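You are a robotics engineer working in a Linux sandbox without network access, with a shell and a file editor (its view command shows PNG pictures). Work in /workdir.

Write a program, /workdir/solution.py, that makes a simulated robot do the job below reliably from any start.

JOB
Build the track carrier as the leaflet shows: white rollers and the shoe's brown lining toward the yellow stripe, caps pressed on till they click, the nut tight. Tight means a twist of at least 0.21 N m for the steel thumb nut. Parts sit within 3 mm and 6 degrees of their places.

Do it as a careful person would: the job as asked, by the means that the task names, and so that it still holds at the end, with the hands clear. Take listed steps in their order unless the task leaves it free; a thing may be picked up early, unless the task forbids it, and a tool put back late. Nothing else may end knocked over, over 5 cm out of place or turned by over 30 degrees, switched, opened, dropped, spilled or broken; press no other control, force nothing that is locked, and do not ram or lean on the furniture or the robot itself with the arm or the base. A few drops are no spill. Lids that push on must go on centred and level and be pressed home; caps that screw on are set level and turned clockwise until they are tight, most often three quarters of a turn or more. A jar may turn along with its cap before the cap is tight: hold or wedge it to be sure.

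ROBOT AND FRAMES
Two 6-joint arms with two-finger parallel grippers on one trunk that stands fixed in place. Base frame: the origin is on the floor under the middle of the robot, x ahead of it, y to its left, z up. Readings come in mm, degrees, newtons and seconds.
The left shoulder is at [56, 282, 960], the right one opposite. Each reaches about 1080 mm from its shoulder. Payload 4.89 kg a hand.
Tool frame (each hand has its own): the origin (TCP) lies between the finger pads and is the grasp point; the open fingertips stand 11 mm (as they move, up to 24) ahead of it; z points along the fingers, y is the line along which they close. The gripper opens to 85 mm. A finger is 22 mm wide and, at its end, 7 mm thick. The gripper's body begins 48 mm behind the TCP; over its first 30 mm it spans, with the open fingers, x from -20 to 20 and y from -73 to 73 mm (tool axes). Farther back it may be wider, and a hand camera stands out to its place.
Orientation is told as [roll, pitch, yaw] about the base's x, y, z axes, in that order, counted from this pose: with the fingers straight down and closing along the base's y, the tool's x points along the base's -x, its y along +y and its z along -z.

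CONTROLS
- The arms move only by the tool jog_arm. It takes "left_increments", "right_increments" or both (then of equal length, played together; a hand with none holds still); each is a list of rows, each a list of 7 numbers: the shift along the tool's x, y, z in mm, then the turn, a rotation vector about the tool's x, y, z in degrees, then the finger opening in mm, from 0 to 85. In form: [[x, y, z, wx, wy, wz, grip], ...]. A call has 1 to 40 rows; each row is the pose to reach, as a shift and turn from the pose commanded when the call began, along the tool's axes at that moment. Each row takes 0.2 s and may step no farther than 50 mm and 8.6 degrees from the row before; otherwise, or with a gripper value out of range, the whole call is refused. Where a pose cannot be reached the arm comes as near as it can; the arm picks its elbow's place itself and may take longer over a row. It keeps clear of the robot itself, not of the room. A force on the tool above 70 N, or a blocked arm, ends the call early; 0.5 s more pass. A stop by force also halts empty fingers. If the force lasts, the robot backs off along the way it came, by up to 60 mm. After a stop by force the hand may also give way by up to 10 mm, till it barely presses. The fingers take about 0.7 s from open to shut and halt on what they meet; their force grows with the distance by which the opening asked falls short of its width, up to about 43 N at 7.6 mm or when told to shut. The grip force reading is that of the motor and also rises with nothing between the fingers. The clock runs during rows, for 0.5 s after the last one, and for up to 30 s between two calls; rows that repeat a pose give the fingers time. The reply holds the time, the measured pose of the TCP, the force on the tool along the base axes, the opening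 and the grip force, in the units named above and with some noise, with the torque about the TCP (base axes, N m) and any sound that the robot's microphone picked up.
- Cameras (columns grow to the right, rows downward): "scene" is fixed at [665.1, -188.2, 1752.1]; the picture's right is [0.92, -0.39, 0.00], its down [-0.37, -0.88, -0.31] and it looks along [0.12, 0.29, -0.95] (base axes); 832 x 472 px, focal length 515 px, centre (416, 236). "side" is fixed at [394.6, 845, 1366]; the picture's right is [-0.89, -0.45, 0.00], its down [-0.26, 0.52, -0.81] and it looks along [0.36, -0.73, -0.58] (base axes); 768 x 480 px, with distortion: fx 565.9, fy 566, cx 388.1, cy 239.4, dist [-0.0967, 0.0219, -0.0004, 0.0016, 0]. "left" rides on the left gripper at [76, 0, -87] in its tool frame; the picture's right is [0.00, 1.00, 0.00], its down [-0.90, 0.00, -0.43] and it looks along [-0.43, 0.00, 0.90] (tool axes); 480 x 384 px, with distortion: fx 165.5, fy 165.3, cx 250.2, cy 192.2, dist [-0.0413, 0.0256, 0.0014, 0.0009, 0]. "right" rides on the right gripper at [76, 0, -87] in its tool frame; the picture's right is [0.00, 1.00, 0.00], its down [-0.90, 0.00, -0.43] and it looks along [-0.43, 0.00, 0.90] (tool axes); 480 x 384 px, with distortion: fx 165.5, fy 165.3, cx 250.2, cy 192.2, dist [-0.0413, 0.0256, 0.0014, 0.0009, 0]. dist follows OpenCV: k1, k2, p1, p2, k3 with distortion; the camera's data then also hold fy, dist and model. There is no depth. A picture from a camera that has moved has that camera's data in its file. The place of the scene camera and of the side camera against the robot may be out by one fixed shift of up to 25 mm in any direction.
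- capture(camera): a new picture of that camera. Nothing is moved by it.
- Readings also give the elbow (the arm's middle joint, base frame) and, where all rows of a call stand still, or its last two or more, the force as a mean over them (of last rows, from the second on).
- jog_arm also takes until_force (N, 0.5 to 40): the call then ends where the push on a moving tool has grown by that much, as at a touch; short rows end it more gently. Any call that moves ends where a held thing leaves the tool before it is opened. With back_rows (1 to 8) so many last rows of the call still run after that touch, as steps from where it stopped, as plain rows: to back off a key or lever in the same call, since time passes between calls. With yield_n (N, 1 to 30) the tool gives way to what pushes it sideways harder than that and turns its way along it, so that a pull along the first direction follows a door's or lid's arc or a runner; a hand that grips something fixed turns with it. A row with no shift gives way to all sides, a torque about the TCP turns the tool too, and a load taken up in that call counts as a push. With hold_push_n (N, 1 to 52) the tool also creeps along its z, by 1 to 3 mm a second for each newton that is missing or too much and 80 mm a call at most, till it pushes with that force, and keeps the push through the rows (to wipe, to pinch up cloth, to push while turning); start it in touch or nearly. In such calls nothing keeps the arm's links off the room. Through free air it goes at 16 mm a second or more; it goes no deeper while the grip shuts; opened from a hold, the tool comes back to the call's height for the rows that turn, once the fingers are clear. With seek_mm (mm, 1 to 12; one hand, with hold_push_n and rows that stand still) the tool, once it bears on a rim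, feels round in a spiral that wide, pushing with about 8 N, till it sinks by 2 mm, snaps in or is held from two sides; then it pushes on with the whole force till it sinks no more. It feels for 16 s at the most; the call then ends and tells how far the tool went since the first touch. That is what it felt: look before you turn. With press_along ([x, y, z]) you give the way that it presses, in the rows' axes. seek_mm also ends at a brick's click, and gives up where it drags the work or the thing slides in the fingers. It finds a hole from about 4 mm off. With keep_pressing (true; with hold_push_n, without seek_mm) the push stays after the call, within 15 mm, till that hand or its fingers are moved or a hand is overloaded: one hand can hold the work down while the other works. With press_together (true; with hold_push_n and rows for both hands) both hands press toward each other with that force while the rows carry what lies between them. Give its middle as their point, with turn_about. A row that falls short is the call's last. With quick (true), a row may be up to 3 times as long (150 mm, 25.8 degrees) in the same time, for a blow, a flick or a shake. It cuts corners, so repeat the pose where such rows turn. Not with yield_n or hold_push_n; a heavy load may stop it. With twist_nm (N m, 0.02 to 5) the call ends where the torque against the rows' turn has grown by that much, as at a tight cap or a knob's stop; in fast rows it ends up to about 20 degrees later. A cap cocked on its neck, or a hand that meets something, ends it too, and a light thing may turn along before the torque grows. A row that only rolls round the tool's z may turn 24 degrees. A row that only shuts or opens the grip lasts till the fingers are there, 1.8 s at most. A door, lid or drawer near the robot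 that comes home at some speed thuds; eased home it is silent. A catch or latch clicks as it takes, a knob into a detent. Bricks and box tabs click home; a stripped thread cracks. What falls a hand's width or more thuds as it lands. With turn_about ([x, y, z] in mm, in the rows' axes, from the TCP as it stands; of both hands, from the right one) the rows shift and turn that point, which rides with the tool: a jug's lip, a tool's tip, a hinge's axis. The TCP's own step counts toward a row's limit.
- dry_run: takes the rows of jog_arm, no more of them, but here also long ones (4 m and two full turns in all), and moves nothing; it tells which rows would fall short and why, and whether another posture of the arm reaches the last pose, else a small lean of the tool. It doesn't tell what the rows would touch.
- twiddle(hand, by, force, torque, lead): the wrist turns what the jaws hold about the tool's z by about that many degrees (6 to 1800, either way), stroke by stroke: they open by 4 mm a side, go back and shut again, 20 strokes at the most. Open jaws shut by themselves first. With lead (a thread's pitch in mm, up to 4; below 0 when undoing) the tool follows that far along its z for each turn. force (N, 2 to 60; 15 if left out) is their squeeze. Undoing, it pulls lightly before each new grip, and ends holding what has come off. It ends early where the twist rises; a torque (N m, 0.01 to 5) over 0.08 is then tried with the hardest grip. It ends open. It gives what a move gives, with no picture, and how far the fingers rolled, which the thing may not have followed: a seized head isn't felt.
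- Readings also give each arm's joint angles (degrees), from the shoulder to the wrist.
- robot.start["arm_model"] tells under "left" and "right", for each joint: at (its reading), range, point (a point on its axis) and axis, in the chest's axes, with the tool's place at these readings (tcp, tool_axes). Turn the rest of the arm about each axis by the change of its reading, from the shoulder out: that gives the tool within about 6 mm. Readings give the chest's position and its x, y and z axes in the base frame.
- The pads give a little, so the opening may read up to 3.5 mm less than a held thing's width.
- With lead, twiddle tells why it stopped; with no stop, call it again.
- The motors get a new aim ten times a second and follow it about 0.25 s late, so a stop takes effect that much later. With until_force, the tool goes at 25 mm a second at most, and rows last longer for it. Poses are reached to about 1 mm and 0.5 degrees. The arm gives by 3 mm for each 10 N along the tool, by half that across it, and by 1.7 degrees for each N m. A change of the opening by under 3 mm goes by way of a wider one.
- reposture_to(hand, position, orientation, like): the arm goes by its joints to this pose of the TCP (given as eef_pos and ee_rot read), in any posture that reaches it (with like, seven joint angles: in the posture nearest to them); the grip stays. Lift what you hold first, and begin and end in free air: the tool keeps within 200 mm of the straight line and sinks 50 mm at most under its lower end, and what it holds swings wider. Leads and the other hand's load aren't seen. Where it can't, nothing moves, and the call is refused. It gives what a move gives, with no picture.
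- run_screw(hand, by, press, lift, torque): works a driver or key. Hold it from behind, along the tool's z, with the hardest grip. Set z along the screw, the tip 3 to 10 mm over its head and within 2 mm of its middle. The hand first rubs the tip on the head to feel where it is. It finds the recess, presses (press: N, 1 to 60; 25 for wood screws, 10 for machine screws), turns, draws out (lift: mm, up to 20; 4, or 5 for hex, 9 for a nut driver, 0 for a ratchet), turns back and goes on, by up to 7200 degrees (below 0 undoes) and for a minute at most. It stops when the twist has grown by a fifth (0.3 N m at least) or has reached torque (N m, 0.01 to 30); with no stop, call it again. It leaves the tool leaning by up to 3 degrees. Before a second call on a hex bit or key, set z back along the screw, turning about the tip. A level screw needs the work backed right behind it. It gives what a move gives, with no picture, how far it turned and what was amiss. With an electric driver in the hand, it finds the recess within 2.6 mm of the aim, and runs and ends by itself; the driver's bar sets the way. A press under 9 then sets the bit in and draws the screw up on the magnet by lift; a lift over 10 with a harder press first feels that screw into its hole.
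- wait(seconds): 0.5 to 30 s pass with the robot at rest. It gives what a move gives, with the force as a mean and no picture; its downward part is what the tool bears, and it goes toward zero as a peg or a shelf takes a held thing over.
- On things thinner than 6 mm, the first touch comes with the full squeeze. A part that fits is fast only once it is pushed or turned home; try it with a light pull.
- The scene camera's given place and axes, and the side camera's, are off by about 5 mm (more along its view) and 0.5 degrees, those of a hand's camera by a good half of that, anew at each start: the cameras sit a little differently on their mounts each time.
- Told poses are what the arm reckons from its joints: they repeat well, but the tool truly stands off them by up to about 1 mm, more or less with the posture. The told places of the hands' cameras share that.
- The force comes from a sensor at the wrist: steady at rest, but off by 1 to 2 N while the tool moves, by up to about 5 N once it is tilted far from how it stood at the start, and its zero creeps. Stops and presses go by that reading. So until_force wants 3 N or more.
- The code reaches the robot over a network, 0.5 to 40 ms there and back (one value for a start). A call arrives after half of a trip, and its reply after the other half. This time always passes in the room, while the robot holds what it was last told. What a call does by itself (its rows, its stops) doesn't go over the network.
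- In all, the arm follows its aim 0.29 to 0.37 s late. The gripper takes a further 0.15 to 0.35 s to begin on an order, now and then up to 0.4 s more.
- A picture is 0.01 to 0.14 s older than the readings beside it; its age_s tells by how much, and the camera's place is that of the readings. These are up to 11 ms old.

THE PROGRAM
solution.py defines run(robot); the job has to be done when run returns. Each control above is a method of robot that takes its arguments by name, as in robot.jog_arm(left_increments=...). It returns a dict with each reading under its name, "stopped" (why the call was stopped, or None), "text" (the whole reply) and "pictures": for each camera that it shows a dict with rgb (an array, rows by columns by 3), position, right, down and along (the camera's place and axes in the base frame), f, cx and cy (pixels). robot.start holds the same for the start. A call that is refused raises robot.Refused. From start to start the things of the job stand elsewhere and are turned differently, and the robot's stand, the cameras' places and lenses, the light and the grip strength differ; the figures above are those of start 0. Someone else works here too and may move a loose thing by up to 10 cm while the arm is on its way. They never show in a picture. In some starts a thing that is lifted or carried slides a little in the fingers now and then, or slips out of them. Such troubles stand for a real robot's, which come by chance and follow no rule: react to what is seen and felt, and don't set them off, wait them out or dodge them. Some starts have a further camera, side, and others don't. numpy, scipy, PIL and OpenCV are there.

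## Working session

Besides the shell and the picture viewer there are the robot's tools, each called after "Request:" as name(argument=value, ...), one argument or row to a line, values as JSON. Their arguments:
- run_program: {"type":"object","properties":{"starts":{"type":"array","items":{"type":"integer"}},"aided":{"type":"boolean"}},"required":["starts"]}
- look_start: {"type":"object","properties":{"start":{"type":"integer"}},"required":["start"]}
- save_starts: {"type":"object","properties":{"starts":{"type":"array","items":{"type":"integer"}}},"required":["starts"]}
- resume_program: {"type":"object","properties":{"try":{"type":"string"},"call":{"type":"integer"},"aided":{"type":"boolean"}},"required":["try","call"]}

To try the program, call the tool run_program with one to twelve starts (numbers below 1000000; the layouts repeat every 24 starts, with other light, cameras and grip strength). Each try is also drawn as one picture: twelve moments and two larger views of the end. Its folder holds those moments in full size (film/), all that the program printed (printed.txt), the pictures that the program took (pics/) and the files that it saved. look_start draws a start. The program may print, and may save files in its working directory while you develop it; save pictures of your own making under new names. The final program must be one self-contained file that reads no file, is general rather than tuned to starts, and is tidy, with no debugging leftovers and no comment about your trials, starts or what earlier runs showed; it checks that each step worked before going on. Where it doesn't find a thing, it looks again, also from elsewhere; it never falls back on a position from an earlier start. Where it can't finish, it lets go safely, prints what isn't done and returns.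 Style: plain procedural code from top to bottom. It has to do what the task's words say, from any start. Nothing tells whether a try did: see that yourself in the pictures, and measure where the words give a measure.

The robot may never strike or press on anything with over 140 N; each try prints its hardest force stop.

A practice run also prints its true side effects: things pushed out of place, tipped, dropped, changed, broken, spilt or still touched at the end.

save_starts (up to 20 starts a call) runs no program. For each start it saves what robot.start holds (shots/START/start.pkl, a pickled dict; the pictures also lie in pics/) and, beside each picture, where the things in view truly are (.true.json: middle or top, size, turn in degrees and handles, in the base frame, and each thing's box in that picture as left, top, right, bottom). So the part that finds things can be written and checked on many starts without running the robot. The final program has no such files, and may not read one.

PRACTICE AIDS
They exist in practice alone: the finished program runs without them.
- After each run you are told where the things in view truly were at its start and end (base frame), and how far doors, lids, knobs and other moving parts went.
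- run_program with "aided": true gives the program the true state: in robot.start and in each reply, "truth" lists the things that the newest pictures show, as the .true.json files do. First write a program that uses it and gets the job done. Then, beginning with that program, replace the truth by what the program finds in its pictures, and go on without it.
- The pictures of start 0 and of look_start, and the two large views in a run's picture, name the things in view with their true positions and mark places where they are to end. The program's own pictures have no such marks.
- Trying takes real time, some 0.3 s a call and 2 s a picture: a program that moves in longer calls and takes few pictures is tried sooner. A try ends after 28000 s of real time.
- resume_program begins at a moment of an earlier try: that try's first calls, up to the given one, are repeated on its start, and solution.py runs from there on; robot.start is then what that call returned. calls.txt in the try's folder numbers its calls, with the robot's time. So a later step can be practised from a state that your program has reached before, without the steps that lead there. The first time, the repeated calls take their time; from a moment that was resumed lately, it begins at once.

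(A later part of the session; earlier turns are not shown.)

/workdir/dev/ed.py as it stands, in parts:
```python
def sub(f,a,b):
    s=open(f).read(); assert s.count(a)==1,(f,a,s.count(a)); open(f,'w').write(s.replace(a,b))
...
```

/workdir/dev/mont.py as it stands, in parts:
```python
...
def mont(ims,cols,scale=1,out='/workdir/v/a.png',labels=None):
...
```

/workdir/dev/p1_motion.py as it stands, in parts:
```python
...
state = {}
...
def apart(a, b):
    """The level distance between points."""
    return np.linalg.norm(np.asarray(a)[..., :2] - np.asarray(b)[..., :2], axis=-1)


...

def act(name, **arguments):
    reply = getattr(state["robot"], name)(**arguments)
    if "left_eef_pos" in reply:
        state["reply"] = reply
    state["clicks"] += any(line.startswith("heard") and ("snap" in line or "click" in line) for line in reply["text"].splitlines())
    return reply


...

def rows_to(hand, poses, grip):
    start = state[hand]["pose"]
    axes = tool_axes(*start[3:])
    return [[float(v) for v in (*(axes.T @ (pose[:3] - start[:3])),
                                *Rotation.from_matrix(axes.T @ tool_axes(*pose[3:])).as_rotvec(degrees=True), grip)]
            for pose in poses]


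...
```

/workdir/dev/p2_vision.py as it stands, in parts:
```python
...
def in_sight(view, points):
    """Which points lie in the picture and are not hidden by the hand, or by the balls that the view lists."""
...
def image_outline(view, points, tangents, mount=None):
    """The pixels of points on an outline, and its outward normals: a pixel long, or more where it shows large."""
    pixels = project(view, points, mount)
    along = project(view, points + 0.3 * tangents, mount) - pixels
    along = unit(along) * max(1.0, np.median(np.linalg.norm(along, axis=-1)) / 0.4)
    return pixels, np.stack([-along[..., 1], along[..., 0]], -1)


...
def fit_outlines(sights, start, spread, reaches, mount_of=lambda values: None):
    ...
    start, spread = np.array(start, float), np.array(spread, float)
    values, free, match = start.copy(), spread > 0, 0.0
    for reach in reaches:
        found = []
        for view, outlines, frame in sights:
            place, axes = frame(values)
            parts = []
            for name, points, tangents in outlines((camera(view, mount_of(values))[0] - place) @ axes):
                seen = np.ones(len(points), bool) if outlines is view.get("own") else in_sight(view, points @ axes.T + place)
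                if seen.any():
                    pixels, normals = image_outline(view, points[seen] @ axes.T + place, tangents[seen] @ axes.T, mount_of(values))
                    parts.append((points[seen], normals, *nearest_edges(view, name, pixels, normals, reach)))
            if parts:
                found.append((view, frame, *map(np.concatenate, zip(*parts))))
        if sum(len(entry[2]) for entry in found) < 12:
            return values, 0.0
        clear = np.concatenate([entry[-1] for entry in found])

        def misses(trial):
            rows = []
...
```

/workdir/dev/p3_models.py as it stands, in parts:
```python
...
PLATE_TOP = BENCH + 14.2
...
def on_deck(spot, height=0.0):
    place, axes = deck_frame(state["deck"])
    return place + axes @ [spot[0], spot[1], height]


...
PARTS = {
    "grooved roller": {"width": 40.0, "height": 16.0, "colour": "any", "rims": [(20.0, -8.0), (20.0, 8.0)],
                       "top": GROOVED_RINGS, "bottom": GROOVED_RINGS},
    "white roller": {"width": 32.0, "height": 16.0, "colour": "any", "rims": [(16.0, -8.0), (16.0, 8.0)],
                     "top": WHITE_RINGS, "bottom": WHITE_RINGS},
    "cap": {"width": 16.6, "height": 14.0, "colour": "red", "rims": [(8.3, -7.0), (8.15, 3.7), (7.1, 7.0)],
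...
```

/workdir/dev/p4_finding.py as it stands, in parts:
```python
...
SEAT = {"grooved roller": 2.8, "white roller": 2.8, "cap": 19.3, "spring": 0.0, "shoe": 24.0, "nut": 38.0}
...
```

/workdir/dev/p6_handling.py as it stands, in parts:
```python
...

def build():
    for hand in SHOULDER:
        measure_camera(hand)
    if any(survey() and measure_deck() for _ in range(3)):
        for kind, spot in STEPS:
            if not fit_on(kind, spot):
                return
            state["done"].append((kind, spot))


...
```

```bash
cd /workdir/dev; python3 sm.py 028 | grep -v " MOVE [lr] " | cut -c1-220 | head -150; grep -h "twist\|TWIST" ../runs/028_*/log.txt | cut -c1-140
```

```text
== 028_start324 734 END done 12 pics 104 real 990 cpu 48
   251 cap(80,34) PICK FAILED [(85.3, 0.1, 0), (85.3, 0.7, 0), (27.5, -1.4, 0)] [ 2.5 -5.7] 0.87 # 54
== 028_start325 690 END done 12 pics 97 real 925 cpu 39
== 028_start326 752 END done 12 pics 119 real 979 cpu 46
   184 white(80,-34) PICK FAILED [(0.0, '', 0), (43.1, '', 0), (43.1, -0.1, 0)] [ 0.2 -0.3] 0.73 # 42
   192 white(80,-34) REJECTED white roller [912.1 331.5 748. ] 1.1 # 43
   229 white(80,-34) SURVEY True 
   427 spring(35,0) REJECTED spring [1070. 610. 748.] 0.93 # 94
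== 028_start327 762 END done 12 pics 106 real 1012 cpu 47
== 028_start328 707 END done 12 pics 101 real 956 cpu 44
   127 grooved(80,34) NOT ON PIN inf 0.27 # 32
   154 white(-80,-34) BEARS [ 0.6 0.2 16.7]
   453 spring(35,0) BEARS [-0.7 0.4 34.5]
== 028_start329 797 END done 12 pics 119 real 1033 cpu 50
   366 spring(35,0) BEARS [-0.8 0.7 33.9]
   465 nut(0,0) LINE UP FAILED 0.0
   468 nut(0,0) LOST ON THE WAY
   505 nut(0,0) SURVEY True 
== 028_start330 732 END done 12 pics 104 real 954 cpu 44
   86 grooved(-80,34) PICK FAILED [(0.0, '', 0), (50.8, '', 0), (50.8, -0.1, 0)] [0.1 0.1] 0.8 # 24
   446 spring(-35,0) BEARS [-0.7 0.2 34.2]
== 028_start331 818 END done 12 pics 109 real 1035 cpu 49
   492 spring(-35,0) BEARS [-0. -0.5 33.6]
== 028_start332 931 END done 12 pics 156 real 1117 cpu 64
   220 cap(-80,34) BEARS [-0.5 -0.2 6.9]
   417 shoe(0,0) PICK FAILED [(0.0, '', 0), (42.8, '', 0), (42.8, 0.0, 0)] [-0.3 0.8] 0.74 # 84
   424 shoe(0,0) REJECTED shoe [669.3 166.3 747. ] 1.1 # 85
   456 shoe(0,0) SURVEY True 
   506 nut(0,0) LINE UP FAILED 0.0
   509 nut(0,0) LOST ON THE WAY
   541 nut(0,0) SURVEY True 
   598 nut(0,0) ! ['move'] stopped in row 15 (right hand): the held thing left the tool; the commanded pose is now the measured one
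   601 nut(0,0) LOST ON THE WAY
   631 nut(0,0) SURVEY True 
   650 nut(0,0) PICK FAILED [(39.3, -0.9, 0), (39.3, 6.1, 1), (39.3, 0.0, 0)] [-0.1 -0.5] 0.39 # 142
== 028_start333 621 END done 12 pics 94 real 857 cpu 37
== 028_start334 741 END done 12 pics 104 real 995 cpu 45
   431 spring(35,0) BEARS [-0.6 0.8 34. ]
   460 shoe(0,0) PICK FAILED [(43.6, -0.4, 0), (43.6, 8.9, 1), (43.6, 0.0, 0)] [-0.7 0.6] 0.81 # 87
== 028_start335 779 END done 12 pics 106 real 1001 cpu 48
   487 spring(-35,0) BEARS [-0.5 -0.1 34.7]
  723      ! ['tighten_nut'] the twist at the wrist rose to the torque asked for fingers rolled: 227.0 stopped: the twist at the wrist rose 
  726    twist 0.31 True gf 30.5 z,yaw [824.1  17.8] [823.8  14.7]
  678      ! ['tighten_nut'] the twist at the wrist rose to the torque asked for fingers rolled: 228.0 stopped: the twist at the wrist rose 
  681    twist 0.31 True gf 35.7 z,yaw [824.    5.3] [823.8   3.2]
  740      ! ['tighten_nut'] the twist at the wrist rose to the torque asked for fingers rolled: 226.0 stopped: the twist at the wrist rose 
  743    twist 0.31 True gf 37.6 z,yaw [823.4  22.1] [823.1  19.5]
  750      ! ['tighten_nut'] the twist at the wrist rose to the torque asked for fingers rolled: 225.0 stopped: the twist at the wrist rose 
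  752    twist 0.31 True gf 38.7 z,yaw [822.3   9.3] [822.2   6.2]
  695      ! ['tighten_nut'] the twist at the wrist rose to the torque asked for fingers rolled: 228.0 stopped: the twist at the wrist rose 
  698    twist 0.31 True gf 27.1 z,yaw [823.1  16.5] [823.   13.7]
  786      ! ['tighten_nut'] the twist at the wrist rose to the torque asked for fingers rolled: 227.0 stopped: the twist at the wrist rose 
  789    twist 0.31 True gf 43.7 z,yaw [822.7  20.6] [822.4  17.2]
  720      ! ['tighten_nut'] the twist at the wrist rose to the torque asked for fingers rolled: 234.0 stopped: the twist at the wrist rose 
  723    twist 0.31 True gf 42.8 z,yaw [822.9  11.2] [822.7   1.9]
  807      ! ['tighten_nut'] the twist at the wrist rose to the torque asked for fingers rolled: 229.0 stopped: the twist at the wrist rose 
  809    twist 0.31 True gf 39.5 z,yaw [823.2  16.5] [823.2  14.8]
  920      ! ['tighten_nut'] the twist at the wrist rose to the torque asked for fingers rolled: 228.0 stopped: the twist at the wrist rose 
  922    twist 0.31 True gf 35.9 z,yaw [823.2   0.7] [823.2  -1.4]
  610      ! ['tighten_nut'] the twist at the wrist rose to the torque asked for fingers rolled: 229.0 stopped: the twist at the wrist rose 
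  612    twist 0.31 True gf 27.4 z,yaw [823.4  25.9] [823.2  23.8]
  730      ! ['tighten_nut'] the twist at the wrist rose to the torque asked for fingers rolled: 225.0 stopped: the twist at the wrist rose 
  732    twist 0.31 True gf 43.0 z,yaw [822.6  11.5] [822.3   8.9]
  766      ! ['tighten_nut'] the twist at the wrist rose to the torque asked for fingers rolled: 226.0 stopped: the twist at the wrist rose 
  769    twist 0.31 True gf 39.9 z,yaw [824.2   2.4] [824.1   1.1]
```

View /workdir/runs/028_start332/film.png

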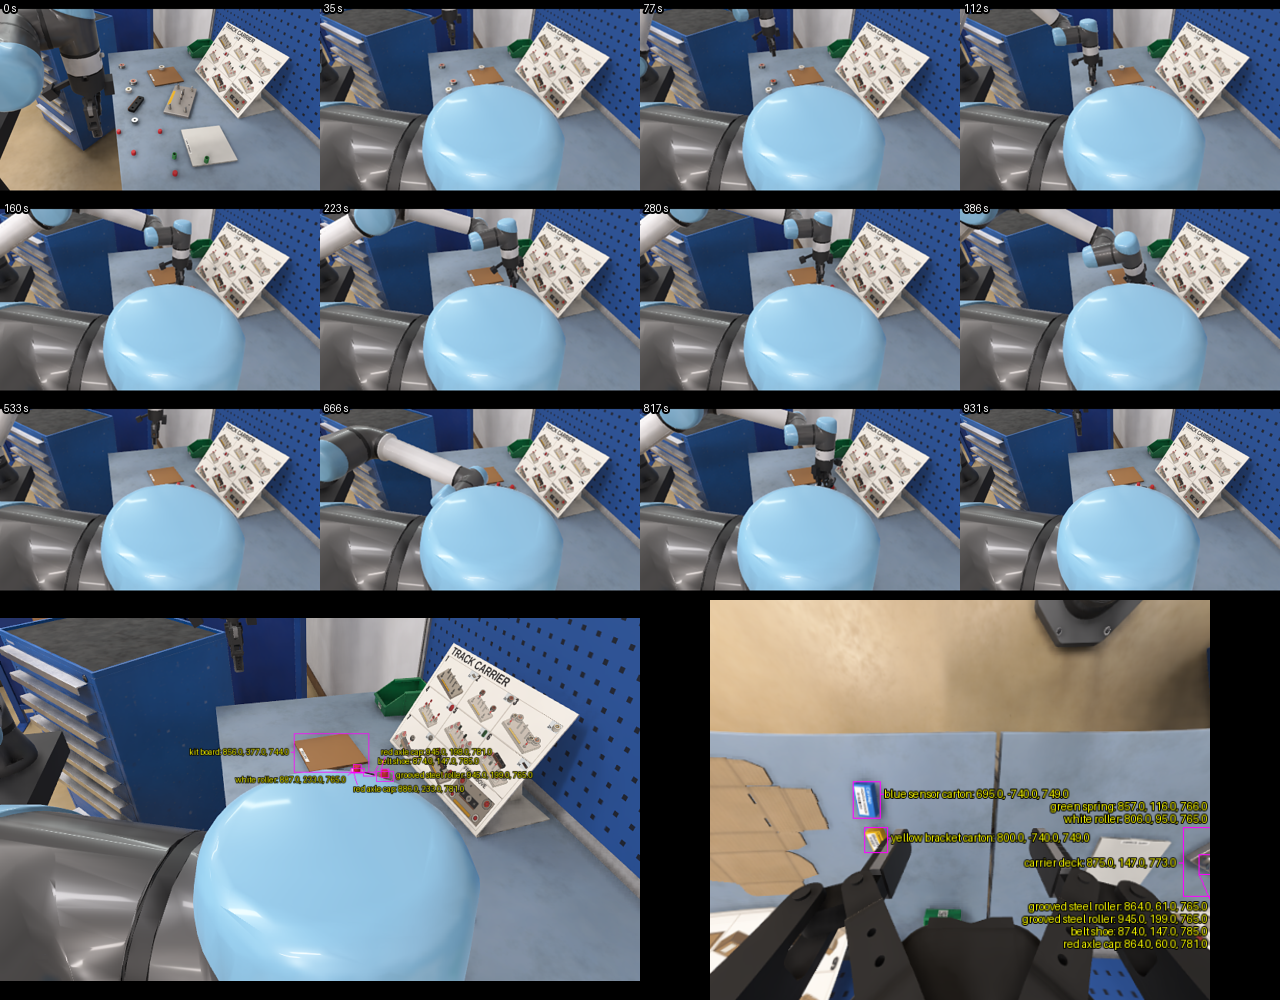

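```bash
cd /workdir/dev; mkdir -p bak4; cp p[1-6]_*.py bak4/; grep -n '.\{126,\}' p[1-6]_*.py | awk -F: '{print $1":"$2" "length($0)-length($1)-length($2)-2}' | tr '\n' ';'; echo; grep -n '.\{129,\}' p[1-6]_*.py; cat ed.py
```

```text
p1_motion.py:106 131;p2_vision.py:82 126;p2_vision.py:188 131;p2_vision.py:209 131;p3_models.py:193 128;p3_models.py:201 133;p3_models.py:209 129;p3_models.py:251 128;p4_finding.py:170 126;p4_finding.py:289 132;p5_planning.py:31 127;p5_planning.py:77 132;p5_planning.py:89 126;p5_planning.py:97 129;p5_planning.py:146 134;p6_handling.py:64 128;p6_handling.py:68 126;p6_handling.py:229 130;
p1_motion.py:106:    state["clicks"] += any(line.startswith("heard") and ("snap" in line or "click" in line) for line in reply["text"].splitlines())
p2_vision.py:188:                    pixels, normals = image_outline(view, points[seen] @ axes.T + place, tangents[seen] @ axes.T, mount_of(values))
p2_vision.py:209:            return np.r_[np.sign(weighted) * softness * np.sqrt(np.log1p((weighted / softness) ** 2)), 0.5 * change / spread[free]]
p3_models.py:201:            for ways, heights_below in ((resting, supports), (leaning, supports[:1])) for axes, loose in ways for z in heights_below]
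p3_models.py:209:    solid = np.all([~shown | colour["dark"] | colour["brown"] for shown, colour in zip(seen, colours)], axis=0) & (sum(seen) > 1)
p4_finding.py:289:        supports += [PLATE_TOP + SEAT[kind] + PARTS[kind]["height"] for kind, spot in state["done"] if kind not in ("cap", "spring")
p5_planning.py:77:    """The grasps that this hand can make, each with its cost. In a cramped place it may grip high up, off the middle or endwise."""
p5_planning.py:97:                cost += extra + 0.6 * off + 4.0 * max(0.0, 9.0 - held) + 0.05 * abs(lean) + 15.0 * abs(slide) / max(*slides, 1.0)
p5_planning.py:146:    merit = np.where((room > 0.8 * need) & (span < 880.0), np.minimum(room - need, 25.0) - np.maximum(span - 780.0, 0.0) / 8, -np.inf)
p6_handling.py:229:    """Turns the nut on with the hardest grip, till it bears this twist. A push keeps the deck still, if the grip can spare it."""
def sub(f,a,b):
    s=open(f).read(); assert s.count(a)==1,(f,a,s.count(a)); open(f,'w').write(s.replace(a,b))
def cut(f,a,b,new):
    s=open(f).read(); i=s.index(a); j=s.index(b,i+1) if b else len(s); open(f,'w').write(s[:i]+new+s[j:])
```

```bash
cd /workdir/runs; ls 028_start332 | head -20; ls 028_start332/pics | tail -4; tail -12 028_start332/calls.txt | cut -c1-200; du -sh /workdir/runs; df -h /workdir | tail -1
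```

```text
calls.pkl
calls.txt
film
film.png
log.txt
pics
printed.txt
solution.py
views.pkl
534_left.json
534_left.png
550_left.json
550_left.png
487 818.2 s jog_arm
488 882.3 s twiddle
489 883.1 s jog_arm
490 919.7 s twiddle
491 921.1 s jog_arm
492 922.1 s jog_arm
493 923.5 s jog_arm
494 924.4 s jog_arm
495 927.1 s jog_arm
496 927.1 s capture
497 928.2 s jog_arm
498 931.4 s jog_arm
9.6G	/workdir/runs
/dev/vda        252G   13G   70G  15% /
```

```bash
cd /workdir/dev; python3 - <<'E'
from ed import *
sub('p1_motion.py','''    state["clicks"] += any(line.startswith("heard") and ("snap" in line or "click" in line) for line in reply["text"].splitlines())
''','''    sounds = [line for line in reply["text"].splitlines() if line.startswith("heard")]
    state["clicks"] += any("snap" in sound or "click" in sound for sound in sounds)
''')
sub('p1_motion.py','''def act(name, **arguments):
''','''def act(name, **arguments):
    """Calls one of the robot's controls, keeps its readings and counts the clicks that are heard."""
''')
sub('p1_motion.py','''def rows_to(hand, poses, grip):
''','''def rows_to(hand, poses, grip):
    """The rows for jog_arm that take the hand through these poses."""
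''')
sub('p2_vision.py','''                seen = np.ones(len(points), bool) if outlines is view.get("own") else in_sight(view, points @ axes.T + place)
                if seen.any():
                    pixels, normals = image_outline(view, points[seen] @ axes.T + place, tangents[seen] @ axes.T, mount_of(values))
''','''                placed = points @ axes.T + place
                seen = np.ones(len(points), bool) if outlines is view.get("own") else in_sight(view, placed)
                if seen.any():
                    pixels, normals = image_outline(view, placed[seen], tangents[seen] @ axes.T, mount_of(values))
''')
sub('p2_vision.py','''            return np.r_[np.sign(weighted) * softness * np.sqrt(np.log1p((weighted / softness) ** 2)), 0.5 * change / spread[free]]
''','''            softened = np.sign(weighted) * softness * np.sqrt(np.log1p((weighted / softness) ** 2))
            return np.r_[softened, 0.5 * change / spread[free]]
''')
sub('p3_models.py','''            for ways, heights_below in ((resting, supports), (leaning, supports[:1])) for axes, loose in ways for z in heights_below]
''','''            for ways, floors in ((resting, supports), (leaning, supports[:1])) for axes, loose in ways for z in floors]
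''')
sub('p3_models.py','''    solid = np.all([~shown | colour["dark"] | colour["brown"] for shown, colour in zip(seen, colours)], axis=0) & (sum(seen) > 1)
    solid = ndimage.binary_opening(solid)
''','''    solid = np.all([~shown | colour["dark"] | colour["brown"] for shown, colour in zip(seen, colours)], axis=0)
    solid = ndimage.binary_opening(solid & (sum(seen) > 1))
''')
sub('p4_finding.py','''        supports += [PLATE_TOP + SEAT[kind] + PARTS[kind]["height"] for kind, spot in state["done"] if kind not in ("cap", "spring")
                     and apart(point, on_deck(spot)) < (55.0 if kind == "shoe" else 24.0)]
''','''        supports += [PLATE_TOP + SEAT[kind] + PARTS[kind]["height"] for kind, spot in state["done"]
                     if kind not in ("cap", "spring") and apart(point, on_deck(spot)) < (55.0 if kind == "shoe" else 24.0)]
''')
sub('p5_planning.py','''    """The grasps that this hand can make, each with its cost. In a cramped place it may grip high up, off the middle or endwise."""
''','''    """The grasps that this hand can make, each with its cost.

    In a cramped place it may grip high up, off the middle or endwise.
    """
''')
sub('p5_planning.py','''                cost += extra + 0.6 * off + 4.0 * max(0.0, 9.0 - held) + 0.05 * abs(lean) + 15.0 * abs(slide) / max(*slides, 1.0)
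''','''                cost += extra + 0.6 * off + 0.05 * abs(lean)
                cost += 4.0 * max(0.0, 9.0 - held) + 15.0 * abs(slide) / max(*slides, 1.0)
''')
sub('p5_planning.py','''    merit = np.where((room > 0.8 * need) & (span < 880.0), np.minimum(room - need, 25.0) - np.maximum(span - 780.0, 0.0) / 8, -np.inf)
''','''    merit = np.minimum(room - need, 25.0) - np.maximum(span - 780.0, 0.0) / 8
    merit[(room <= 0.8 * need) | (span >= 880.0)] = -np.inf
''')
sub('p6_handling.py','''    """Turns the nut on with the hardest grip, till it bears this twist. A push keeps the deck still, if the grip can spare it."""
''','''    """Turns the nut on with the hardest grip till it bears this twist, and tells whether it did.

    A push keeps the deck still, if the grip can spare it.
    """
''')
sub('p6_handling.py','''def build():
''','''def build():
    """Measures the cameras and the deck, then takes the leaflet's steps in order, as far as they succeed."""
''')
E
./build.sh; grep -c . ../solution.py; grep -n "open(\|pickle\|truth\|start [0-9]\|print(" ../solution.py; cp ../solution.py final_candidate1.py
```

```text
built 1591
1272
1585:        print("A move was refused:", refusal)
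1589:        print("Not done:", kind, "at", spot)
```

Request:
run_program(
  starts=[1008,1033,1058,1083,1108,1133,1158,1183,1208,1233,1258,1283],
  aided=false,
)

```text
start 1008: the program ran to its end; ended at 677 s after 334 calls; force stops 0; side effects: none; picture: runs/029_start1008/film.png
truly, at the start (base frame, mm): carrier deck middle [920.0, 197.0, 773.0], turned -2.0 degrees; grooved steel roller middle [827.0, 336.0, 756.0], turned 136.0 degrees; grooved steel roller middle [849.0, 547.0, 748.0], turned 12.0 degrees; white roller middle [715.0, 222.0, 748.0], turned -30.0 degrees; white roller middle [1019.0, 304.0, 748.0], turned 96.0 degrees; green spring middle [834.0, 74.0, 752.0], turned 25.0 degrees; green spring middle [721.0, -132.0, 752.0], turned 70.0 degrees; belt shoe middle [954.0, 52.0, 747.0], turned 106.0 degrees; red axle cap middle [661.0, 15.0, 747.0], turned -152.0 degrees; red axle cap middle [681.0, -133.0, 747.0], turned 89.0 degrees; red axle cap middle [740.0, 149.0, 747.0], turned 9.0 degrees; red axle cap middle [783.0, -248.0, 747.0], turned 142.0 degrees; steel thumb nut middle [753.0, 42.0, 747.0], turned -35.0 degrees; kit board middle [804.0, 402.0, 744.0], turned -89.0 degrees; kit board middle [825.0, -110.0, 744.0], turned -90.0 degrees
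truly, at the end (base frame, mm): carrier deck middle [921.0, 198.0, 773.0], turned -2.0 degrees; grooved steel roller middle [1002.0, 229.0, 765.0], turned 128.0 degrees; grooved steel roller middle [842.0, 234.0, 765.0], turned 1.0 degrees; white roller middle [1000.0, 161.0, 765.0], turned -10.0 degrees; white roller middle [840.0, 166.0, 765.0], turned 112.0 degrees; green spring middle [957.0, 197.0, 766.0], turned 34.0 degrees; green spring middle [886.0, 199.0, 766.0], turned 93.0 degrees; belt shoe middle [921.0, 196.0, 785.0], turned -2.0 degrees; red axle cap middle [840.0, 166.0, 781.0], turned -138.0 degrees; red axle cap middle [1002.0, 229.0, 781.0], turned 116.0 degrees; red axle cap middle [1000.0, 161.0, 781.0], turned 13.0 degrees; red axle cap middle [842.0, 234.0, 781.0], turned -174.0 degrees; steel thumb nut middle [921.0, 198.0, 799.0], turned -57.0 degrees; kit board middle [804.0, 402.0, 744.0], turned -89.0 degrees; blue sensor carton middle [745.0, -740.0, 749.0], turned -6.0 degrees

start 1033: the program ran to its end; ended at 877 s after 437 calls; force stops 0; side effects: none; picture: runs/029_start1033/film.png
truly, at the start (base frame, mm): carrier deck middle [885.0, 194.0, 773.0], turned -162.0 degrees; grooved steel roller middle [671.0, 245.0, 748.0], turned 53.0 degrees; grooved steel roller middle [896.0, 325.0, 748.0], turned 12.0 degrees; white roller middle [933.0, 524.0, 748.0], turned -32.0 degrees; white roller middle [616.0, 387.0, 748.0], turned -164.0 degrees; green spring middle [850.0, -58.0, 760.0], turned -49.0 degrees; green spring middle [739.0, 218.0, 752.0], turned -5.0 degrees; belt shoe middle [652.0, 65.0, 747.0], turned -41.0 degrees; red axle cap middle [852.0, -215.0, 747.0], turned -118.0 degrees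; red axle cap middle [679.0, -28.0, 747.0], turned 108.0 degrees; red axle cap middle [907.0, -155.0, 747.0], turned 83.0 degrees; red axle cap middle [745.0, -195.0, 747.0], turned -160.0 degrees; steel thumb nut middle [945.0, 50.0, 752.0], turned -99.0 degrees; kit board middle [775.0, 390.0, 744.0], turned -90.0 degrees
truly, at the end (base frame, mm): carrier deck middle [886.0, 194.0, 773.0], turned -162.0 degrees; grooved steel roller middle [821.0, 136.0, 765.0], turned 70.0 degrees; grooved steel roller middle [973.0, 186.0, 765.0], turned 27.0 degrees; white roller middle [951.0, 251.0, 765.0], turned -24.0 degrees; white roller middle [800.0, 201.0, 765.0], turned -170.0 degrees; green spring middle [921.0, 205.0, 766.0], turned -32.0 degrees; green spring middle [852.0, 182.0, 766.0], turned -5.0 degrees; belt shoe middle [885.0, 195.0, 785.0], turned -162.0 degrees; red axle cap middle [973.0, 186.0, 781.0], turned -78.0 degrees; red axle cap middle [799.0, 201.0, 781.0], turned 125.0 degrees; red axle cap middle [821.0, 136.0, 781.0], turned 120.0 degrees; red axle cap middle [951.0, 251.0, 781.0], turned -103.0 degrees; steel thumb nut middle [886.0, 194.0, 799.0], turned 33.0 degrees; kit board middle [775.0, 390.0, 744.0], turned -90.0 degrees; blue sensor carton middle [695.0, -740.0, 749.0], turned -6.0 degrees; yellow bracket carton middle [800.0, -740.0, 749.0], turned 7.0 degrees

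start 1058: the program ran to its end; ended at 719 s after 351 calls; force stops 0; side effects: none; picture: runs/029_start1058/film.png
truly, at the start (base frame, mm): carrier deck middle [860.0, 18.0, 773.0], turned 5.0 degrees; grooved steel roller middle [948.0, 188.0, 748.0], turned 101.0 degrees; grooved steel roller middle [941.0, 363.0, 748.0], turned 134.0 degrees; white roller middle [878.0, 501.0, 748.0], turned -50.0 degrees; white roller middle [886.0, 158.0, 748.0], turned -105.0 degrees; green spring middle [772.0, -157.0, 752.0], turned -29.0 degrees; green spring middle [823.0, -98.0, 752.0], turned 110.0 degrees; belt shoe middle [704.0, 94.0, 747.0], turned 96.0 degrees; red axle cap middle [798.0, 166.0, 747.0], turned 115.0 degrees; red axle cap middle [907.0, -123.0, 755.0], turned 10.0 degrees; red axle cap middle [839.0, 159.0, 747.0], turned 167.0 degrees; red axle cap middle [937.0, -217.0, 755.0], turned 170.0 degrees; steel thumb nut middle [656.0, 4.0, 747.0], turned -68.0 degrees; kit board middle [825.0, 340.0, 744.0], turned -90.0 degrees
truly, at the end (base frame, mm): carrier deck middle [840.0, -3.0, 773.0], turned 3.0 degrees; grooved steel roller middle [918.0, 35.0, 765.0], turned 126.0 degrees; grooved steel roller middle [758.0, 26.0, 765.0], turned 131.0 degrees; white roller middle [762.0, -42.0, 765.0], turned -80.0 degrees; white roller middle [922.0, -32.0, 765.0], turned -94.0 degrees; green spring middle [804.0, -6.0, 766.0], turned -22.0 degrees; green spring middle [876.0, -2.0, 766.0], turned 138.0 degrees; belt shoe middle [840.0, -5.0, 785.0], turned 3.0 degrees; red axle cap middle [922.0, -33.0, 781.0], turned 103.0 degrees; red axle cap middle [917.0, 35.0, 781.0], turned 18.0 degrees; red axle cap middle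 [762.0, -42.0, 781.0], turned 150.0 degrees; red axle cap middle [758.0, 26.0, 781.0], turned -168.0 degrees; steel thumb nut middle [840.0, -3.0, 799.0], turned -100.0 degrees; kit board middle [825.0, 340.0, 744.0], turned -90.0 degrees; blue sensor carton middle [745.0, -790.0, 749.0], turned -6.0 degrees; yellow bracket carton middle [850.0, -790.0, 749.0], turned 7.0 degrees

start 1083: the program ran to its end; ended at 761 s after 375 calls; force stops 0; side effects: none; picture: runs/029_start1083/film.png
truly, at the start (base frame, mm): carrier deck middle [902.0, 162.0, 773.0], turned -118.0 degrees; grooved steel roller middle [965.0, 346.0, 753.0], turned 154.0 degrees; grooved steel roller middle [694.0, 195.0, 748.0], turned 91.0 degrees; white roller middle [831.0, 504.0, 753.0], turned 155.0 degrees; white roller middle [735.0, 514.0, 748.0], turned 53.0 degrees; green spring middle [685.0, 80.0, 752.0], turned 63.0 degrees; green spring middle [759.0, 172.0, 752.0], turned 128.0 degrees; belt shoe middle [686.0, 354.0, 747.0], turned -136.0 degrees; red axle cap middle [772.0, -161.0, 755.0], turned -14.0 degrees; red axle cap middle [674.0, -13.0, 747.0], turned -179.0 degrees; red axle cap middle [932.0, -218.0, 747.0], turned 160.0 degrees; red axle cap middle [965.0, -30.0, 747.0], turned 173.0 degrees; steel thumb nut middle [652.0, -170.0, 747.0], turned 116.0 degrees; kit board middle [825.0, -110.0, 744.0], turned -90.0 degrees; kit board middle [881.0, 406.0, 744.0], turned -97.0 degrees
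truly, at the end (base frame, mm): carrier deck middle [903.0, 162.0, 773.0], turned -118.0 degrees; grooved steel roller middle [895.0, 75.0, 765.0], turned 159.0 degrees; grooved steel roller middle [971.0, 216.0, 765.0], turned 119.0 degrees; white roller middle [835.0, 108.0, 765.0], turned 68.0 degrees; white roller middle [911.0, 249.0, 765.0], turned 44.0 degrees; green spring middle [920.0, 194.0, 766.0], turned 123.0 degrees; green spring middle [886.0, 131.0, 766.0], turned 170.0 degrees; belt shoe middle [902.0, 163.0, 785.0], turned -118.0 degrees; red axle cap middle [971.0, 216.0, 781.0], turned 14.0 degrees; red axle cap middle [911.0, 249.0, 781.0], turned -142.0 degrees; red axle cap middle [895.0, 76.0, 781.0], turned -161.0 degrees; red axle cap middle [835.0, 108.0, 781.0], turned -155.0 degrees; steel thumb nut middle [903.0, 162.0, 799.0], turned 111.0 degrees; blue sensor carton middle [745.0, -740.0, 749.0], turned -6.0 degrees; kit board middle [881.0, 406.0, 744.0], turned -97.0 degrees; yellow bracket carton middle [850.0, -740.0, 749.0], turned 7.0 degrees

start 1108: the program ran to its end; ended at 804 s after 381 calls; force stops 0; side effects: none; picture: runs/029_start1108/film.png
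truly, at the start (base frame, mm): carrier deck middle [767.0, 99.0, 773.0], turned -83.0 degrees; grooved steel roller middle [652.0, 185.0, 748.0], turned -118.0 degrees; grooved steel roller middle [912.0, 191.0, 748.0], turned -29.0 degrees; white roller middle [732.0, 408.0, 756.0], turned -47.0 degrees; white roller middle [912.0, 463.0, 748.0], turned 23.0 degrees; green spring middle [665.0, -312.0, 752.0], turned 51.0 degrees; green spring middle [891.0, -37.0, 752.0], turned 89.0 degrees; belt shoe middle [625.0, 7.0, 747.0], turned 153.0 degrees; red axle cap middle [865.0, -131.0, 748.0], turned 90.0 degrees; red axle cap middle [666.0, -67.0, 747.0], turned 180.0 degrees; red axle cap middle [850.0, -77.0, 755.0], turned 51.0 degrees; red axle cap middle [907.0, -118.0, 747.0], turned 66.0 degrees; steel thumb nut middle [920.0, -207.0, 747.0], turned -67.0 degrees; kit board middle [748.0, 336.0, 744.0], turned -71.0 degrees; kit board middle [772.0, -154.0, 744.0], turned -89.0 degrees
truly, at the end (base frame, mm): carrier deck middle [767.0, 98.0, 773.0], turned -83.0 degrees; grooved steel roller middle [810.0, 22.0, 765.0], turned -115.0 degrees; grooved steel roller middle [792.0, 181.0, 765.0], turned -7.0 degrees; white roller middle [743.0, 15.0, 765.0], turned -78.0 degrees; white roller middle [724.0, 173.0, 765.0], turned 24.0 degrees; green spring middle [763.0, 133.0, 766.0], turned 7.0 degrees; green spring middle [772.0, 62.0, 766.0], turned 57.0 degrees; belt shoe middle [765.0, 98.0, 785.0], turned -84.0 degrees; red axle cap middle [742.0, 15.0, 781.0], turned -157.0 degrees; red axle cap middle [810.0, 22.0, 781.0], turned -170.0 degrees; red axle cap middle [792.0, 181.0, 781.0], turned 72.0 degrees; red axle cap middle [724.0,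 174.0, 781.0], turned 76.0 degrees; steel thumb nut middle [767.0, 98.0, 799.0], turned -57.0 degrees; kit board middle [748.0, 336.0, 744.0], turned -71.0 degrees; blue sensor carton middle [695.0, -790.0, 749.0], turned -6.0 degrees; yellow bracket carton middle [800.0, -790.0, 749.0], turned 7.0 degrees

start 1133: the program ran to its end; ended at 719 s after 351 calls; force stops 0; side effects: none; picture: runs/029_start1133/film.png
truly, at the start (base frame, mm): carrier deck middle [846.0, 109.0, 773.0], turned -94.0 degrees; grooved steel roller middle [739.0, 174.0, 748.0], turned -102.0 degrees; grooved steel roller middle [758.0, 276.0, 756.0], turned -41.0 degrees; white roller middle [718.0, 54.0, 748.0], turned 32.0 degrees; white roller middle [921.0, 468.0, 748.0], turned -44.0 degrees; green spring middle [801.0, -80.0, 760.0], turned -58.0 degrees; green spring middle [659.0, -143.0, 752.0], turned 103.0 degrees; belt shoe middle [663.0, -37.0, 747.0], turned -100.0 degrees; red axle cap middle [685.0, 134.0, 747.0], turned 15.0 degrees; red axle cap middle [1001.0, -225.0, 747.0], turned -79.0 degrees; red axle cap middle [954.0, -33.0, 747.0], turned -20.0 degrees; red axle cap middle [951.0, 166.0, 747.0], turned -16.0 degrees; steel thumb nut middle [874.0, -173.0, 755.0], turned -86.0 degrees; kit board middle [809.0, -111.0, 744.0], turned -92.0 degrees; kit board middle [816.0, 342.0, 744.0], turned -95.0 degrees
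truly, at the end (base frame, mm): carrier deck middle [846.0, 108.0, 773.0], turned -94.0 degrees; grooved steel roller middle [886.0, 186.0, 765.0], turned -88.0 degrees; grooved steel roller middle [874.0, 26.0, 765.0], turned -57.0 degrees; white roller middle [818.0, 190.0, 765.0], turned 56.0 degrees; white roller middle [806.0, 31.0, 765.0], turned -60.0 degrees; green spring middle [844.0, 72.0, 766.0], turned -83.0 degrees; belt shoe middle [844.0, 108.0, 785.0], turned -94.0 degrees; red axle cap middle [818.0, 191.0, 781.0], turned 21.0 degrees; red axle cap middle [806.0, 31.0, 781.0], turned -32.0 degrees; red axle cap middle [874.0, 26.0, 781.0], turned -19.0 degrees; red axle cap middle [886.0, 185.0, 781.0], turned 19.0 degrees; steel thumb nut middle [846.0, 108.0, 799.0], turned -87.0 degrees; kit board middle [816.0, 342.0, 744.0], turned -95.0 degrees; blue sensor carton middle [745.0, -790.0, 749.0], turned -6.0 degrees; yellow bracket carton middle [850.0, -790.0, 749.0], turned 7.0 degrees

start 1158: the program ran to its end; ended at 785 s after 381 calls; force stops 0; side effects: none; picture: runs/029_start1158/film.png
truly, at the start (base frame, mm): carrier deck middle [794.0, 109.0, 773.0], turned -90.0 degrees; grooved steel roller middle [662.0, 323.0, 748.0], turned -109.0 degrees; grooved steel roller middle [757.0, 257.0, 748.0], turned 110.0 degrees; white roller middle [816.0, 546.0, 748.0], turned 151.0 degrees; white roller middle [627.0, 212.0, 748.0], turned 34.0 degrees; green spring middle [661.0, -138.0, 752.0], turned 124.0 degrees; green spring middle [815.0, 267.0, 752.0], turned 100.0 degrees; belt shoe middle [898.0, 247.0, 747.0], turned -101.0 degrees; red axle cap middle [648.0, 142.0, 747.0], turned -129.0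 degrees; red axle cap middle [911.0, 30.0, 747.0], turned 141.0 degrees; red axle cap middle [851.0, -239.0, 747.0], turned -117.0 degrees; red axle cap middle [801.0, -276.0, 747.0], turned 159.0 degrees; steel thumb nut middle [700.0, -259.0, 747.0], turned -175.0 degrees; kit board middle [801.0, -131.0, 744.0], turned -87.0 degrees; kit board middle [775.0, 390.0, 744.0], turned -90.0 degrees
truly, at the end (base frame, mm): carrier deck middle [794.0, 109.0, 773.0], turned -90.0 degrees; grooved steel roller middle [829.0, 30.0, 765.0], turned -118.0 degrees; grooved steel roller middle [828.0, 190.0, 765.0], turned 142.0 degrees; white roller middle [760.0, 189.0, 765.0], turned 136.0 degrees; white roller middle [761.0, 29.0, 765.0], turned 32.0 degrees; green spring middle [794.0, 145.0, 766.0], turned 112.0 degrees; green spring middle [794.0, 74.0, 766.0], turned 49.0 degrees; belt shoe middle [792.0, 109.0, 785.0], turned -90.0 degrees; red axle cap middle [759.0, 189.0, 781.0], turned -122.0 degrees; red axle cap middle [828.0, 30.0, 781.0], turned 162.0 degrees; red axle cap middle [827.0, 190.0, 781.0], turned 66.0 degrees; red axle cap middle [760.0, 29.0, 781.0], turned -170.0 degrees; steel thumb nut middle [794.0, 109.0, 799.0], turned -128.0 degrees; kit board middle [775.0, 390.0, 744.0], turned -90.0 degrees; blue sensor carton middle [695.0, -740.0, 749.0], turned -6.0 degrees; yellow bracket carton middle [800.0, -740.0, 749.0], turned 7.0 degrees

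start 1183: the program ran to its end; ended at 738 s after 385 calls; force stops 0; side effects: none; picture: runs/029_start1183/film.png
truly, at the start (base frame, mm): carrier deck middle [900.0, 162.0, 773.0], turned 60.0 degrees; grooved steel roller middle [619.0, 367.0, 748.0], turned -150.0 degrees; grooved steel roller middle [962.0, 476.0, 748.0], turned -159.0 degrees; white roller middle [614.0, 465.0, 748.0], turned -168.0 degrees; white roller middle [801.0, 455.0, 756.0], turned 109.0 degrees; green spring middle [708.0, -155.0, 760.0], turned 54.0 degrees; green spring middle [698.0, 26.0, 752.0], turned -36.0 degrees; belt shoe middle [662.0, 238.0, 747.0], turned -78.0 degrees; red axle cap middle [627.0, -42.0, 747.0], turned -76.0 degrees; red axle cap middle [742.0, 81.0, 747.0], turned 13.0 degrees; red axle cap middle [703.0, 123.0, 747.0], turned -21.0 degrees; red axle cap middle [752.0, 183.0, 747.0], turned 66.0 degrees; steel thumb nut middle [970.0, -105.0, 747.0], turned -18.0 degrees; kit board middle [775.0, 390.0, 744.0], turned -90.0 degrees; kit board middle [763.0, -92.0, 744.0], turned -74.0 degrees
truly, at the end (base frame, mm): carrier deck middle [901.0, 163.0, 773.0], turned 60.0 degrees; grooved steel roller middle [832.0, 110.0, 765.0], turned -135.0 degrees; grooved steel roller middle [911.0, 249.0, 765.0], turned -164.0 degrees; white roller middle [891.0, 76.0, 765.0], turned -164.0 degrees; white roller middle [970.0, 215.0, 765.0], turned 92.0 degrees; green spring middle [919.0, 193.0, 766.0], turned 117.0 degrees; green spring middle [883.0, 132.0, 766.0], turned 21.0 degrees; belt shoe middle [903.0, 162.0, 785.0], turned 60.0 degrees; red axle cap middle [970.0, 215.0, 781.0], turned -22.0 degrees; red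 axle cap middle [832.0, 110.0, 781.0], turned 17.0 degrees; red axle cap middle [891.0, 76.0, 781.0], turned -21.0 degrees; red axle cap middle [911.0, 249.0, 781.0], turned 69.0 degrees; steel thumb nut middle [901.0, 163.0, 799.0], turned -10.0 degrees; kit board middle [775.0, 390.0, 744.0], turned -90.0 degrees; blue sensor carton middle [695.0, -740.0, 749.0], turned -6.0 degrees; yellow bracket carton middle [800.0, -740.0, 749.0], turned 7.0 degrees

start 1208: the program ran to its end; ended at 1005 s after 542 calls; force stops 0; side effects: none; picture: runs/029_start1208/film.png
truly, at the start (base frame, mm): carrier deck middle [914.0, 165.0, 773.0], turned 18.0 degrees; grooved steel roller middle [821.0, 443.0, 756.0], turned 51.0 degrees; grooved steel roller middle [729.0, 204.0, 748.0], turned 132.0 degrees; white roller middle [698.0, 334.0, 748.0], turned 125.0 degrees; white roller middle [708.0, 474.0, 748.0], turned 167.0 degrees; green spring middle [960.0, 17.0, 752.0], turned 21.0 degrees; green spring middle [686.0, -58.0, 752.0], turned 62.0 degrees; belt shoe middle [725.0, 111.0, 747.0], turned -163.0 degrees; red axle cap middle [776.0, -171.0, 747.0], turned 79.0 degrees; red axle cap middle [731.0, 265.0, 747.0], turned 110.0 degrees; red axle cap middle [903.0, -19.0, 755.0], turned 45.0 degrees; red axle cap middle [669.0, -148.0, 747.0], turned 114.0 degrees; steel thumb nut middle [858.0, -216.0, 747.0], turned 49.0 degrees; kit board middle [846.0, 418.0, 744.0], turned -105.0 degrees; kit board middle [830.0, -43.0, 744.0], turned -90.0 degrees
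truly, at the end (base frame, mm): carrier deck middle [916.0, 164.0, 773.0], turned 18.0 degrees; grooved steel roller middle [981.0, 222.0, 765.0], turned 37.0 degrees; grooved steel roller middle [829.0, 171.0, 765.0], turned -105.0 degrees; white roller middle [851.0, 107.0, 765.0], turned 130.0 degrees; white roller middle [1003.0, 157.0, 765.0], turned -169.0 degrees; green spring middle [881.0, 153.0, 766.0], turned 28.0 degrees; green spring middle [950.0, 176.0, 766.0], turned 82.0 degrees; belt shoe middle [916.0, 163.0, 785.0], turned 18.0 degrees; red axle cap middle [850.0, 107.0, 781.0], turned 126.0 degrees; red axle cap middle [1002.0, 157.0, 781.0], turned 104.0 degrees; red axle cap middle [829.0, 172.0, 781.0], turned 31.0 degrees; red axle cap middle [981.0, 222.0, 781.0], turned 142.0 degrees; steel thumb nut middle [916.0, 164.0, 799.0], turned -84.0 degrees; blue sensor carton middle [745.0, -690.0, 749.0], turned -6.0 degrees; kit board middle [846.0, 418.0, 744.0], turned -105.0 degrees; yellow bracket carton middle [850.0, -690.0, 749.0], turned 7.0 degrees

start 1233: the program ran to its end; ended at 758 s after 387 calls; force stops 0; side effects: none; picture: runs/029_start1233/film.png
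truly, at the start (base frame, mm): carrier deck middle [839.0, 112.0, 773.0], turned 99.0 degrees; grooved steel roller middle [707.0, 139.0, 748.0], turned -110.0 degrees; grooved steel roller middle [789.0, 323.0, 756.0], turned 90.0 degrees; white roller middle [902.0, 355.0, 748.0], turned 18.0 degrees; white roller middle [652.0, 209.0, 748.0], turned -164.0 degrees; green spring middle [921.0, -69.0, 752.0], turned -21.0 degrees; green spring middle [619.0, -242.0, 752.0], turned -6.0 degrees; belt shoe middle [646.0, -33.0, 747.0], turned -113.0 degrees; red axle cap middle [914.0, -28.0, 747.0], turned -12.0 degrees; red axle cap middle [698.0, -162.0, 755.0], turned -147.0 degrees; red axle cap middle [717.0, 7.0, 747.0], turned -77.0 degrees; red axle cap middle [689.0, 50.0, 747.0], turned 31.0 degrees; steel thumb nut middle [644.0, -291.0, 747.0], turned 81.0 degrees; kit board middle [739.0, 341.0, 744.0], turned -102.0 degrees; kit board middle [775.0, -160.0, 744.0], turned -90.0 degrees
truly, at the end (base frame, mm): carrier deck middle [840.0, 111.0, 773.0], turned 99.0 degrees; grooved steel roller middle [794.0, 185.0, 765.0], turned -37.0 degrees; grooved steel roller middle [819.0, 27.0, 765.0], turned 94.0 degrees; white roller middle [861.0, 196.0, 765.0], turned 31.0 degrees; white roller middle [886.0, 38.0, 765.0], turned -148.0 degrees; green spring middle [846.0, 76.0, 766.0], turned -49.0 degrees; green spring middle [834.0, 146.0, 766.0], turned -11.0 degrees; belt shoe middle [842.0, 111.0, 785.0], turned 99.0 degrees; red axle cap middle [793.0, 185.0, 781.0], turned 22.0 degrees; red axle cap middle [819.0, 27.0, 781.0], turned -131.0 degrees; red axle cap middle [886.0, 38.0, 781.0], turned -71.0 degrees; red axle cap middle [861.0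, 196.0, 781.0], turned 33.0 degrees; steel thumb nut middle [840.0, 111.0, 799.0], turned 139.0 degrees; kit board middle [739.0, 341.0, 744.0], turned -102.0 degrees; blue sensor carton middle [695.0, -790.0, 749.0], turned -6.0 degrees; yellow bracket carton middle [800.0, -790.0, 749.0], turned 7.0 degrees

start 1258: the program ran to its end; ended at 764 s after 381 calls; force stops 0; side effects: none; picture: runs/029_start1258/film.png
truly, at the start (base frame, mm): carrier deck middle [780.0, 133.0, 773.0], turned -90.0 degrees; grooved steel roller middle [771.0, 403.0, 756.0], turned -176.0 degrees; grooved steel roller middle [878.0, 399.0, 748.0], turned -105.0 degrees; white roller middle [617.0, 348.0, 748.0], turned 147.0 degrees; white roller middle [820.0, 486.0, 748.0], turned -160.0 degrees; green spring middle [867.0, 49.0, 752.0], turned 138.0 degrees; green spring middle [791.0, -292.0, 752.0], turned -99.0 degrees; belt shoe middle [683.0, 132.0, 747.0], turned 98.0 degrees; red axle cap middle [663.0, 22.0, 747.0], turned 57.0 degrees; red axle cap middle [654.0, -202.0, 747.0], turned -60.0 degrees; red axle cap middle [978.0, -148.0, 747.0], turned 171.0 degrees; red axle cap middle [745.0, -132.0, 747.0], turned -83.0 degrees; steel thumb nut middle [838.0, -284.0, 747.0], turned -46.0 degrees; kit board middle [775.0, 340.0, 744.0], turned -90.0 degrees; kit board middle [868.0, -140.0, 744.0], turned -83.0 degrees
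truly, at the end (base frame, mm): carrier deck middle [780.0, 133.0, 773.0], turned -90.0 degrees; grooved steel roller middle [814.0, 53.0, 765.0], turned 158.0 degrees; grooved steel roller middle [815.0, 213.0, 765.0], turned -106.0 degrees; white roller middle [746.0, 213.0, 765.0], turned 147.0 degrees; white roller middle [746.0, 53.0, 765.0], turned 167.0 degrees; green spring middle [780.0, 98.0, 766.0], turned 104.0 degrees; green spring middle [780.0, 169.0, 766.0], turned -109.0 degrees; belt shoe middle [779.0, 133.0, 785.0], turned -90.0 degrees; red axle cap middle [746.0, 53.0, 781.0], turned 61.0 degrees; red axle cap middle [814.0, 53.0, 781.0], turned -39.0 degrees; red axle cap middle [814.0, 213.0, 781.0], turned 19.0 degrees; red axle cap middle [746.0, 213.0, 781.0], turned -58.0 degrees; steel thumb nut middle [780.0, 133.0, 799.0], turned -24.0 degrees; kit board middle [775.0, 340.0, 744.0], turned -90.0 degrees; blue sensor carton middle [695.0, -790.0, 749.0], turned -6.0 degrees; yellow bracket carton middle [800.0, -790.0, 749.0], turned 7.0 degrees

start 1283: the program ran to its end; ended at 687 s after 351 calls; force stops 0; side effects: none; picture: runs/029_start1283/film.png
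truly, at the start (base frame, mm): carrier deck middle [772.0, 126.0, 773.0], turned -97.0 degrees; grooved steel roller middle [900.0, 177.0, 748.0], turned 15.0 degrees; grooved steel roller middle [619.0, 410.0, 748.0], turned 165.0 degrees; white roller middle [642.0, 329.0, 748.0], turned -124.0 degrees; white roller middle [850.0, 476.0, 756.0], turned -145.0 degrees; green spring middle [641.0, 23.0, 752.0], turned 177.0 degrees; green spring middle [592.0, -65.0, 752.0], turned 82.0 degrees; belt shoe middle [636.0, 210.0, 747.0], turned -153.0 degrees; red axle cap middle [671.0, 68.0, 747.0], turned -59.0 degrees; red axle cap middle [821.0, -296.0, 747.0], turned -160.0 degrees; red axle cap middle [606.0, 64.0, 747.0], turned 125.0 degrees; red axle cap middle [905.0, 13.0, 747.0], turned 19.0 degrees; steel thumb nut middle [902.0, -90.0, 747.0], turned -66.0 degrees; kit board middle [775.0, -110.0, 744.0], turned -90.0 degrees
truly, at the end (base frame, mm): carrier deck middle [773.0, 126.0, 773.0], turned -97.0 degrees; grooved steel roller middle [816.0, 201.0, 765.0], turned 28.0 degrees; grooved steel roller middle [797.0, 43.0, 765.0], turned 146.0 degrees; white roller middle [748.0, 209.0, 765.0], turned -111.0 degrees; white roller middle [730.0, 51.0, 765.0], turned -178.0 degrees; green spring middle [769.0, 90.0, 766.0], turned 137.0 degrees; green spring middle [777.0, 161.0, 766.0], turned 43.0 degrees; belt shoe middle [770.0, 126.0, 785.0], turned -97.0 degrees; red axle cap middle [729.0, 50.0, 781.0], turned -59.0 degrees; red axle cap middle [816.0, 201.0, 781.0], turned -116.0 degrees; red axle cap middle [748.0, 209.0, 781.0], turned 140.0 degrees; red axle cap middle [797.0, 42.0, 781.0], turned 19.0 degrees; steel thumb nut middle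 [773.0, 126.0, 799.0], turned -76.0 degrees; kit board middle [790.0, 437.0, 744.0], turned -70.0 degrees; blue sensor carton middle [695.0, -740.0, 749.0], turned -6.0 degrees; yellow bracket carton middle [800.0, -740.0, 749.0], turned 7.0 degrees
```

```bash
cd /workdir/runs; wc -c 029_*/printed.txt | tail -13; ls 029_start1133/pics/*.png | tail -14 | tr '\n' ' '; cat ../dev/mont.py
```

```text
0 029_start1008/printed.txt
0 029_start1033/printed.txt
0 029_start1058/printed.txt
0 029_start1083/printed.txt
0 029_start1108/printed.txt
0 029_start1133/printed.txt
0 029_start1158/printed.txt
0 029_start1183/printed.txt
0 029_start1208/printed.txt
0 029_start1233/printed.txt
0 029_start1258/printed.txt
0 029_start1283/printed.txt
0 total
029_start1133/pics/324_left.png 029_start1133/pics/326_left.png 029_start1133/pics/333_left.png 029_start1133/pics/339_left.png 029_start1133/pics/343_right.png 029_start1133/pics/345_right.png 029_start1133/pics/347_right.png 029_start1133/pics/360_left.png 029_start1133/pics/362_left.png 029_start1133/pics/365_left.png 029_start1133/pics/367_left.png 029_start1133/pics/373_left.png 029_start1133/pics/379_left.png 029_start1133/pics/396_left.png import sys,cv2,numpy as np
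def mont(ims,cols,scale=1,out='/workdir/v/a.png',labels=None):
    o=[]
    for i,x in enumerate(ims):
        x=cv2.resize(x,None,fx=scale,fy=scale,interpolation=cv2.INTER_CUBIC) if scale!=1 else x.copy()
        if labels: cv2.putText(x,str(labels[i]),(3,14),0,0.5,(0,255,255),1)
        o.append(x)
    H=max(x.shape[0] for x in o);W=max(x.shape[1] for x in o)
    o=[np.pad(x,((0,H-x.shape[0]),(0,W-x.shape[1]),(0,0))) for x in o]
    while len(o)%cols:o.append(o[0]*0)
    cv2.imwrite(out,np.vstack([np.hstack(o[i:i+cols]) for i in range(0,len(o),cols)]))
```

```bash
cd /workdir/dev; python3 - <<'E'
import cv2,glob
from mont import mont
fs=sorted(glob.glob('../runs/029_start1133/pics/*_left.png'))
sel=fs[-16:]
print([f[-12:-9] for f in sel])
sel=[f for f in sel if int(f[-12:-9]) in (379,396,333,339)]+sel[:2]
sel=sorted(sel)
mont([cv2.imread(f)[20:280,90:410] for f in sel],3,1.5,labels=[f[-12:-9] for f in sel])
E
```

```text
['305', '311', '318', '320', '322', '324', '326', '333', '339', '360', '362', '365', '367', '373', '379', '396']
```

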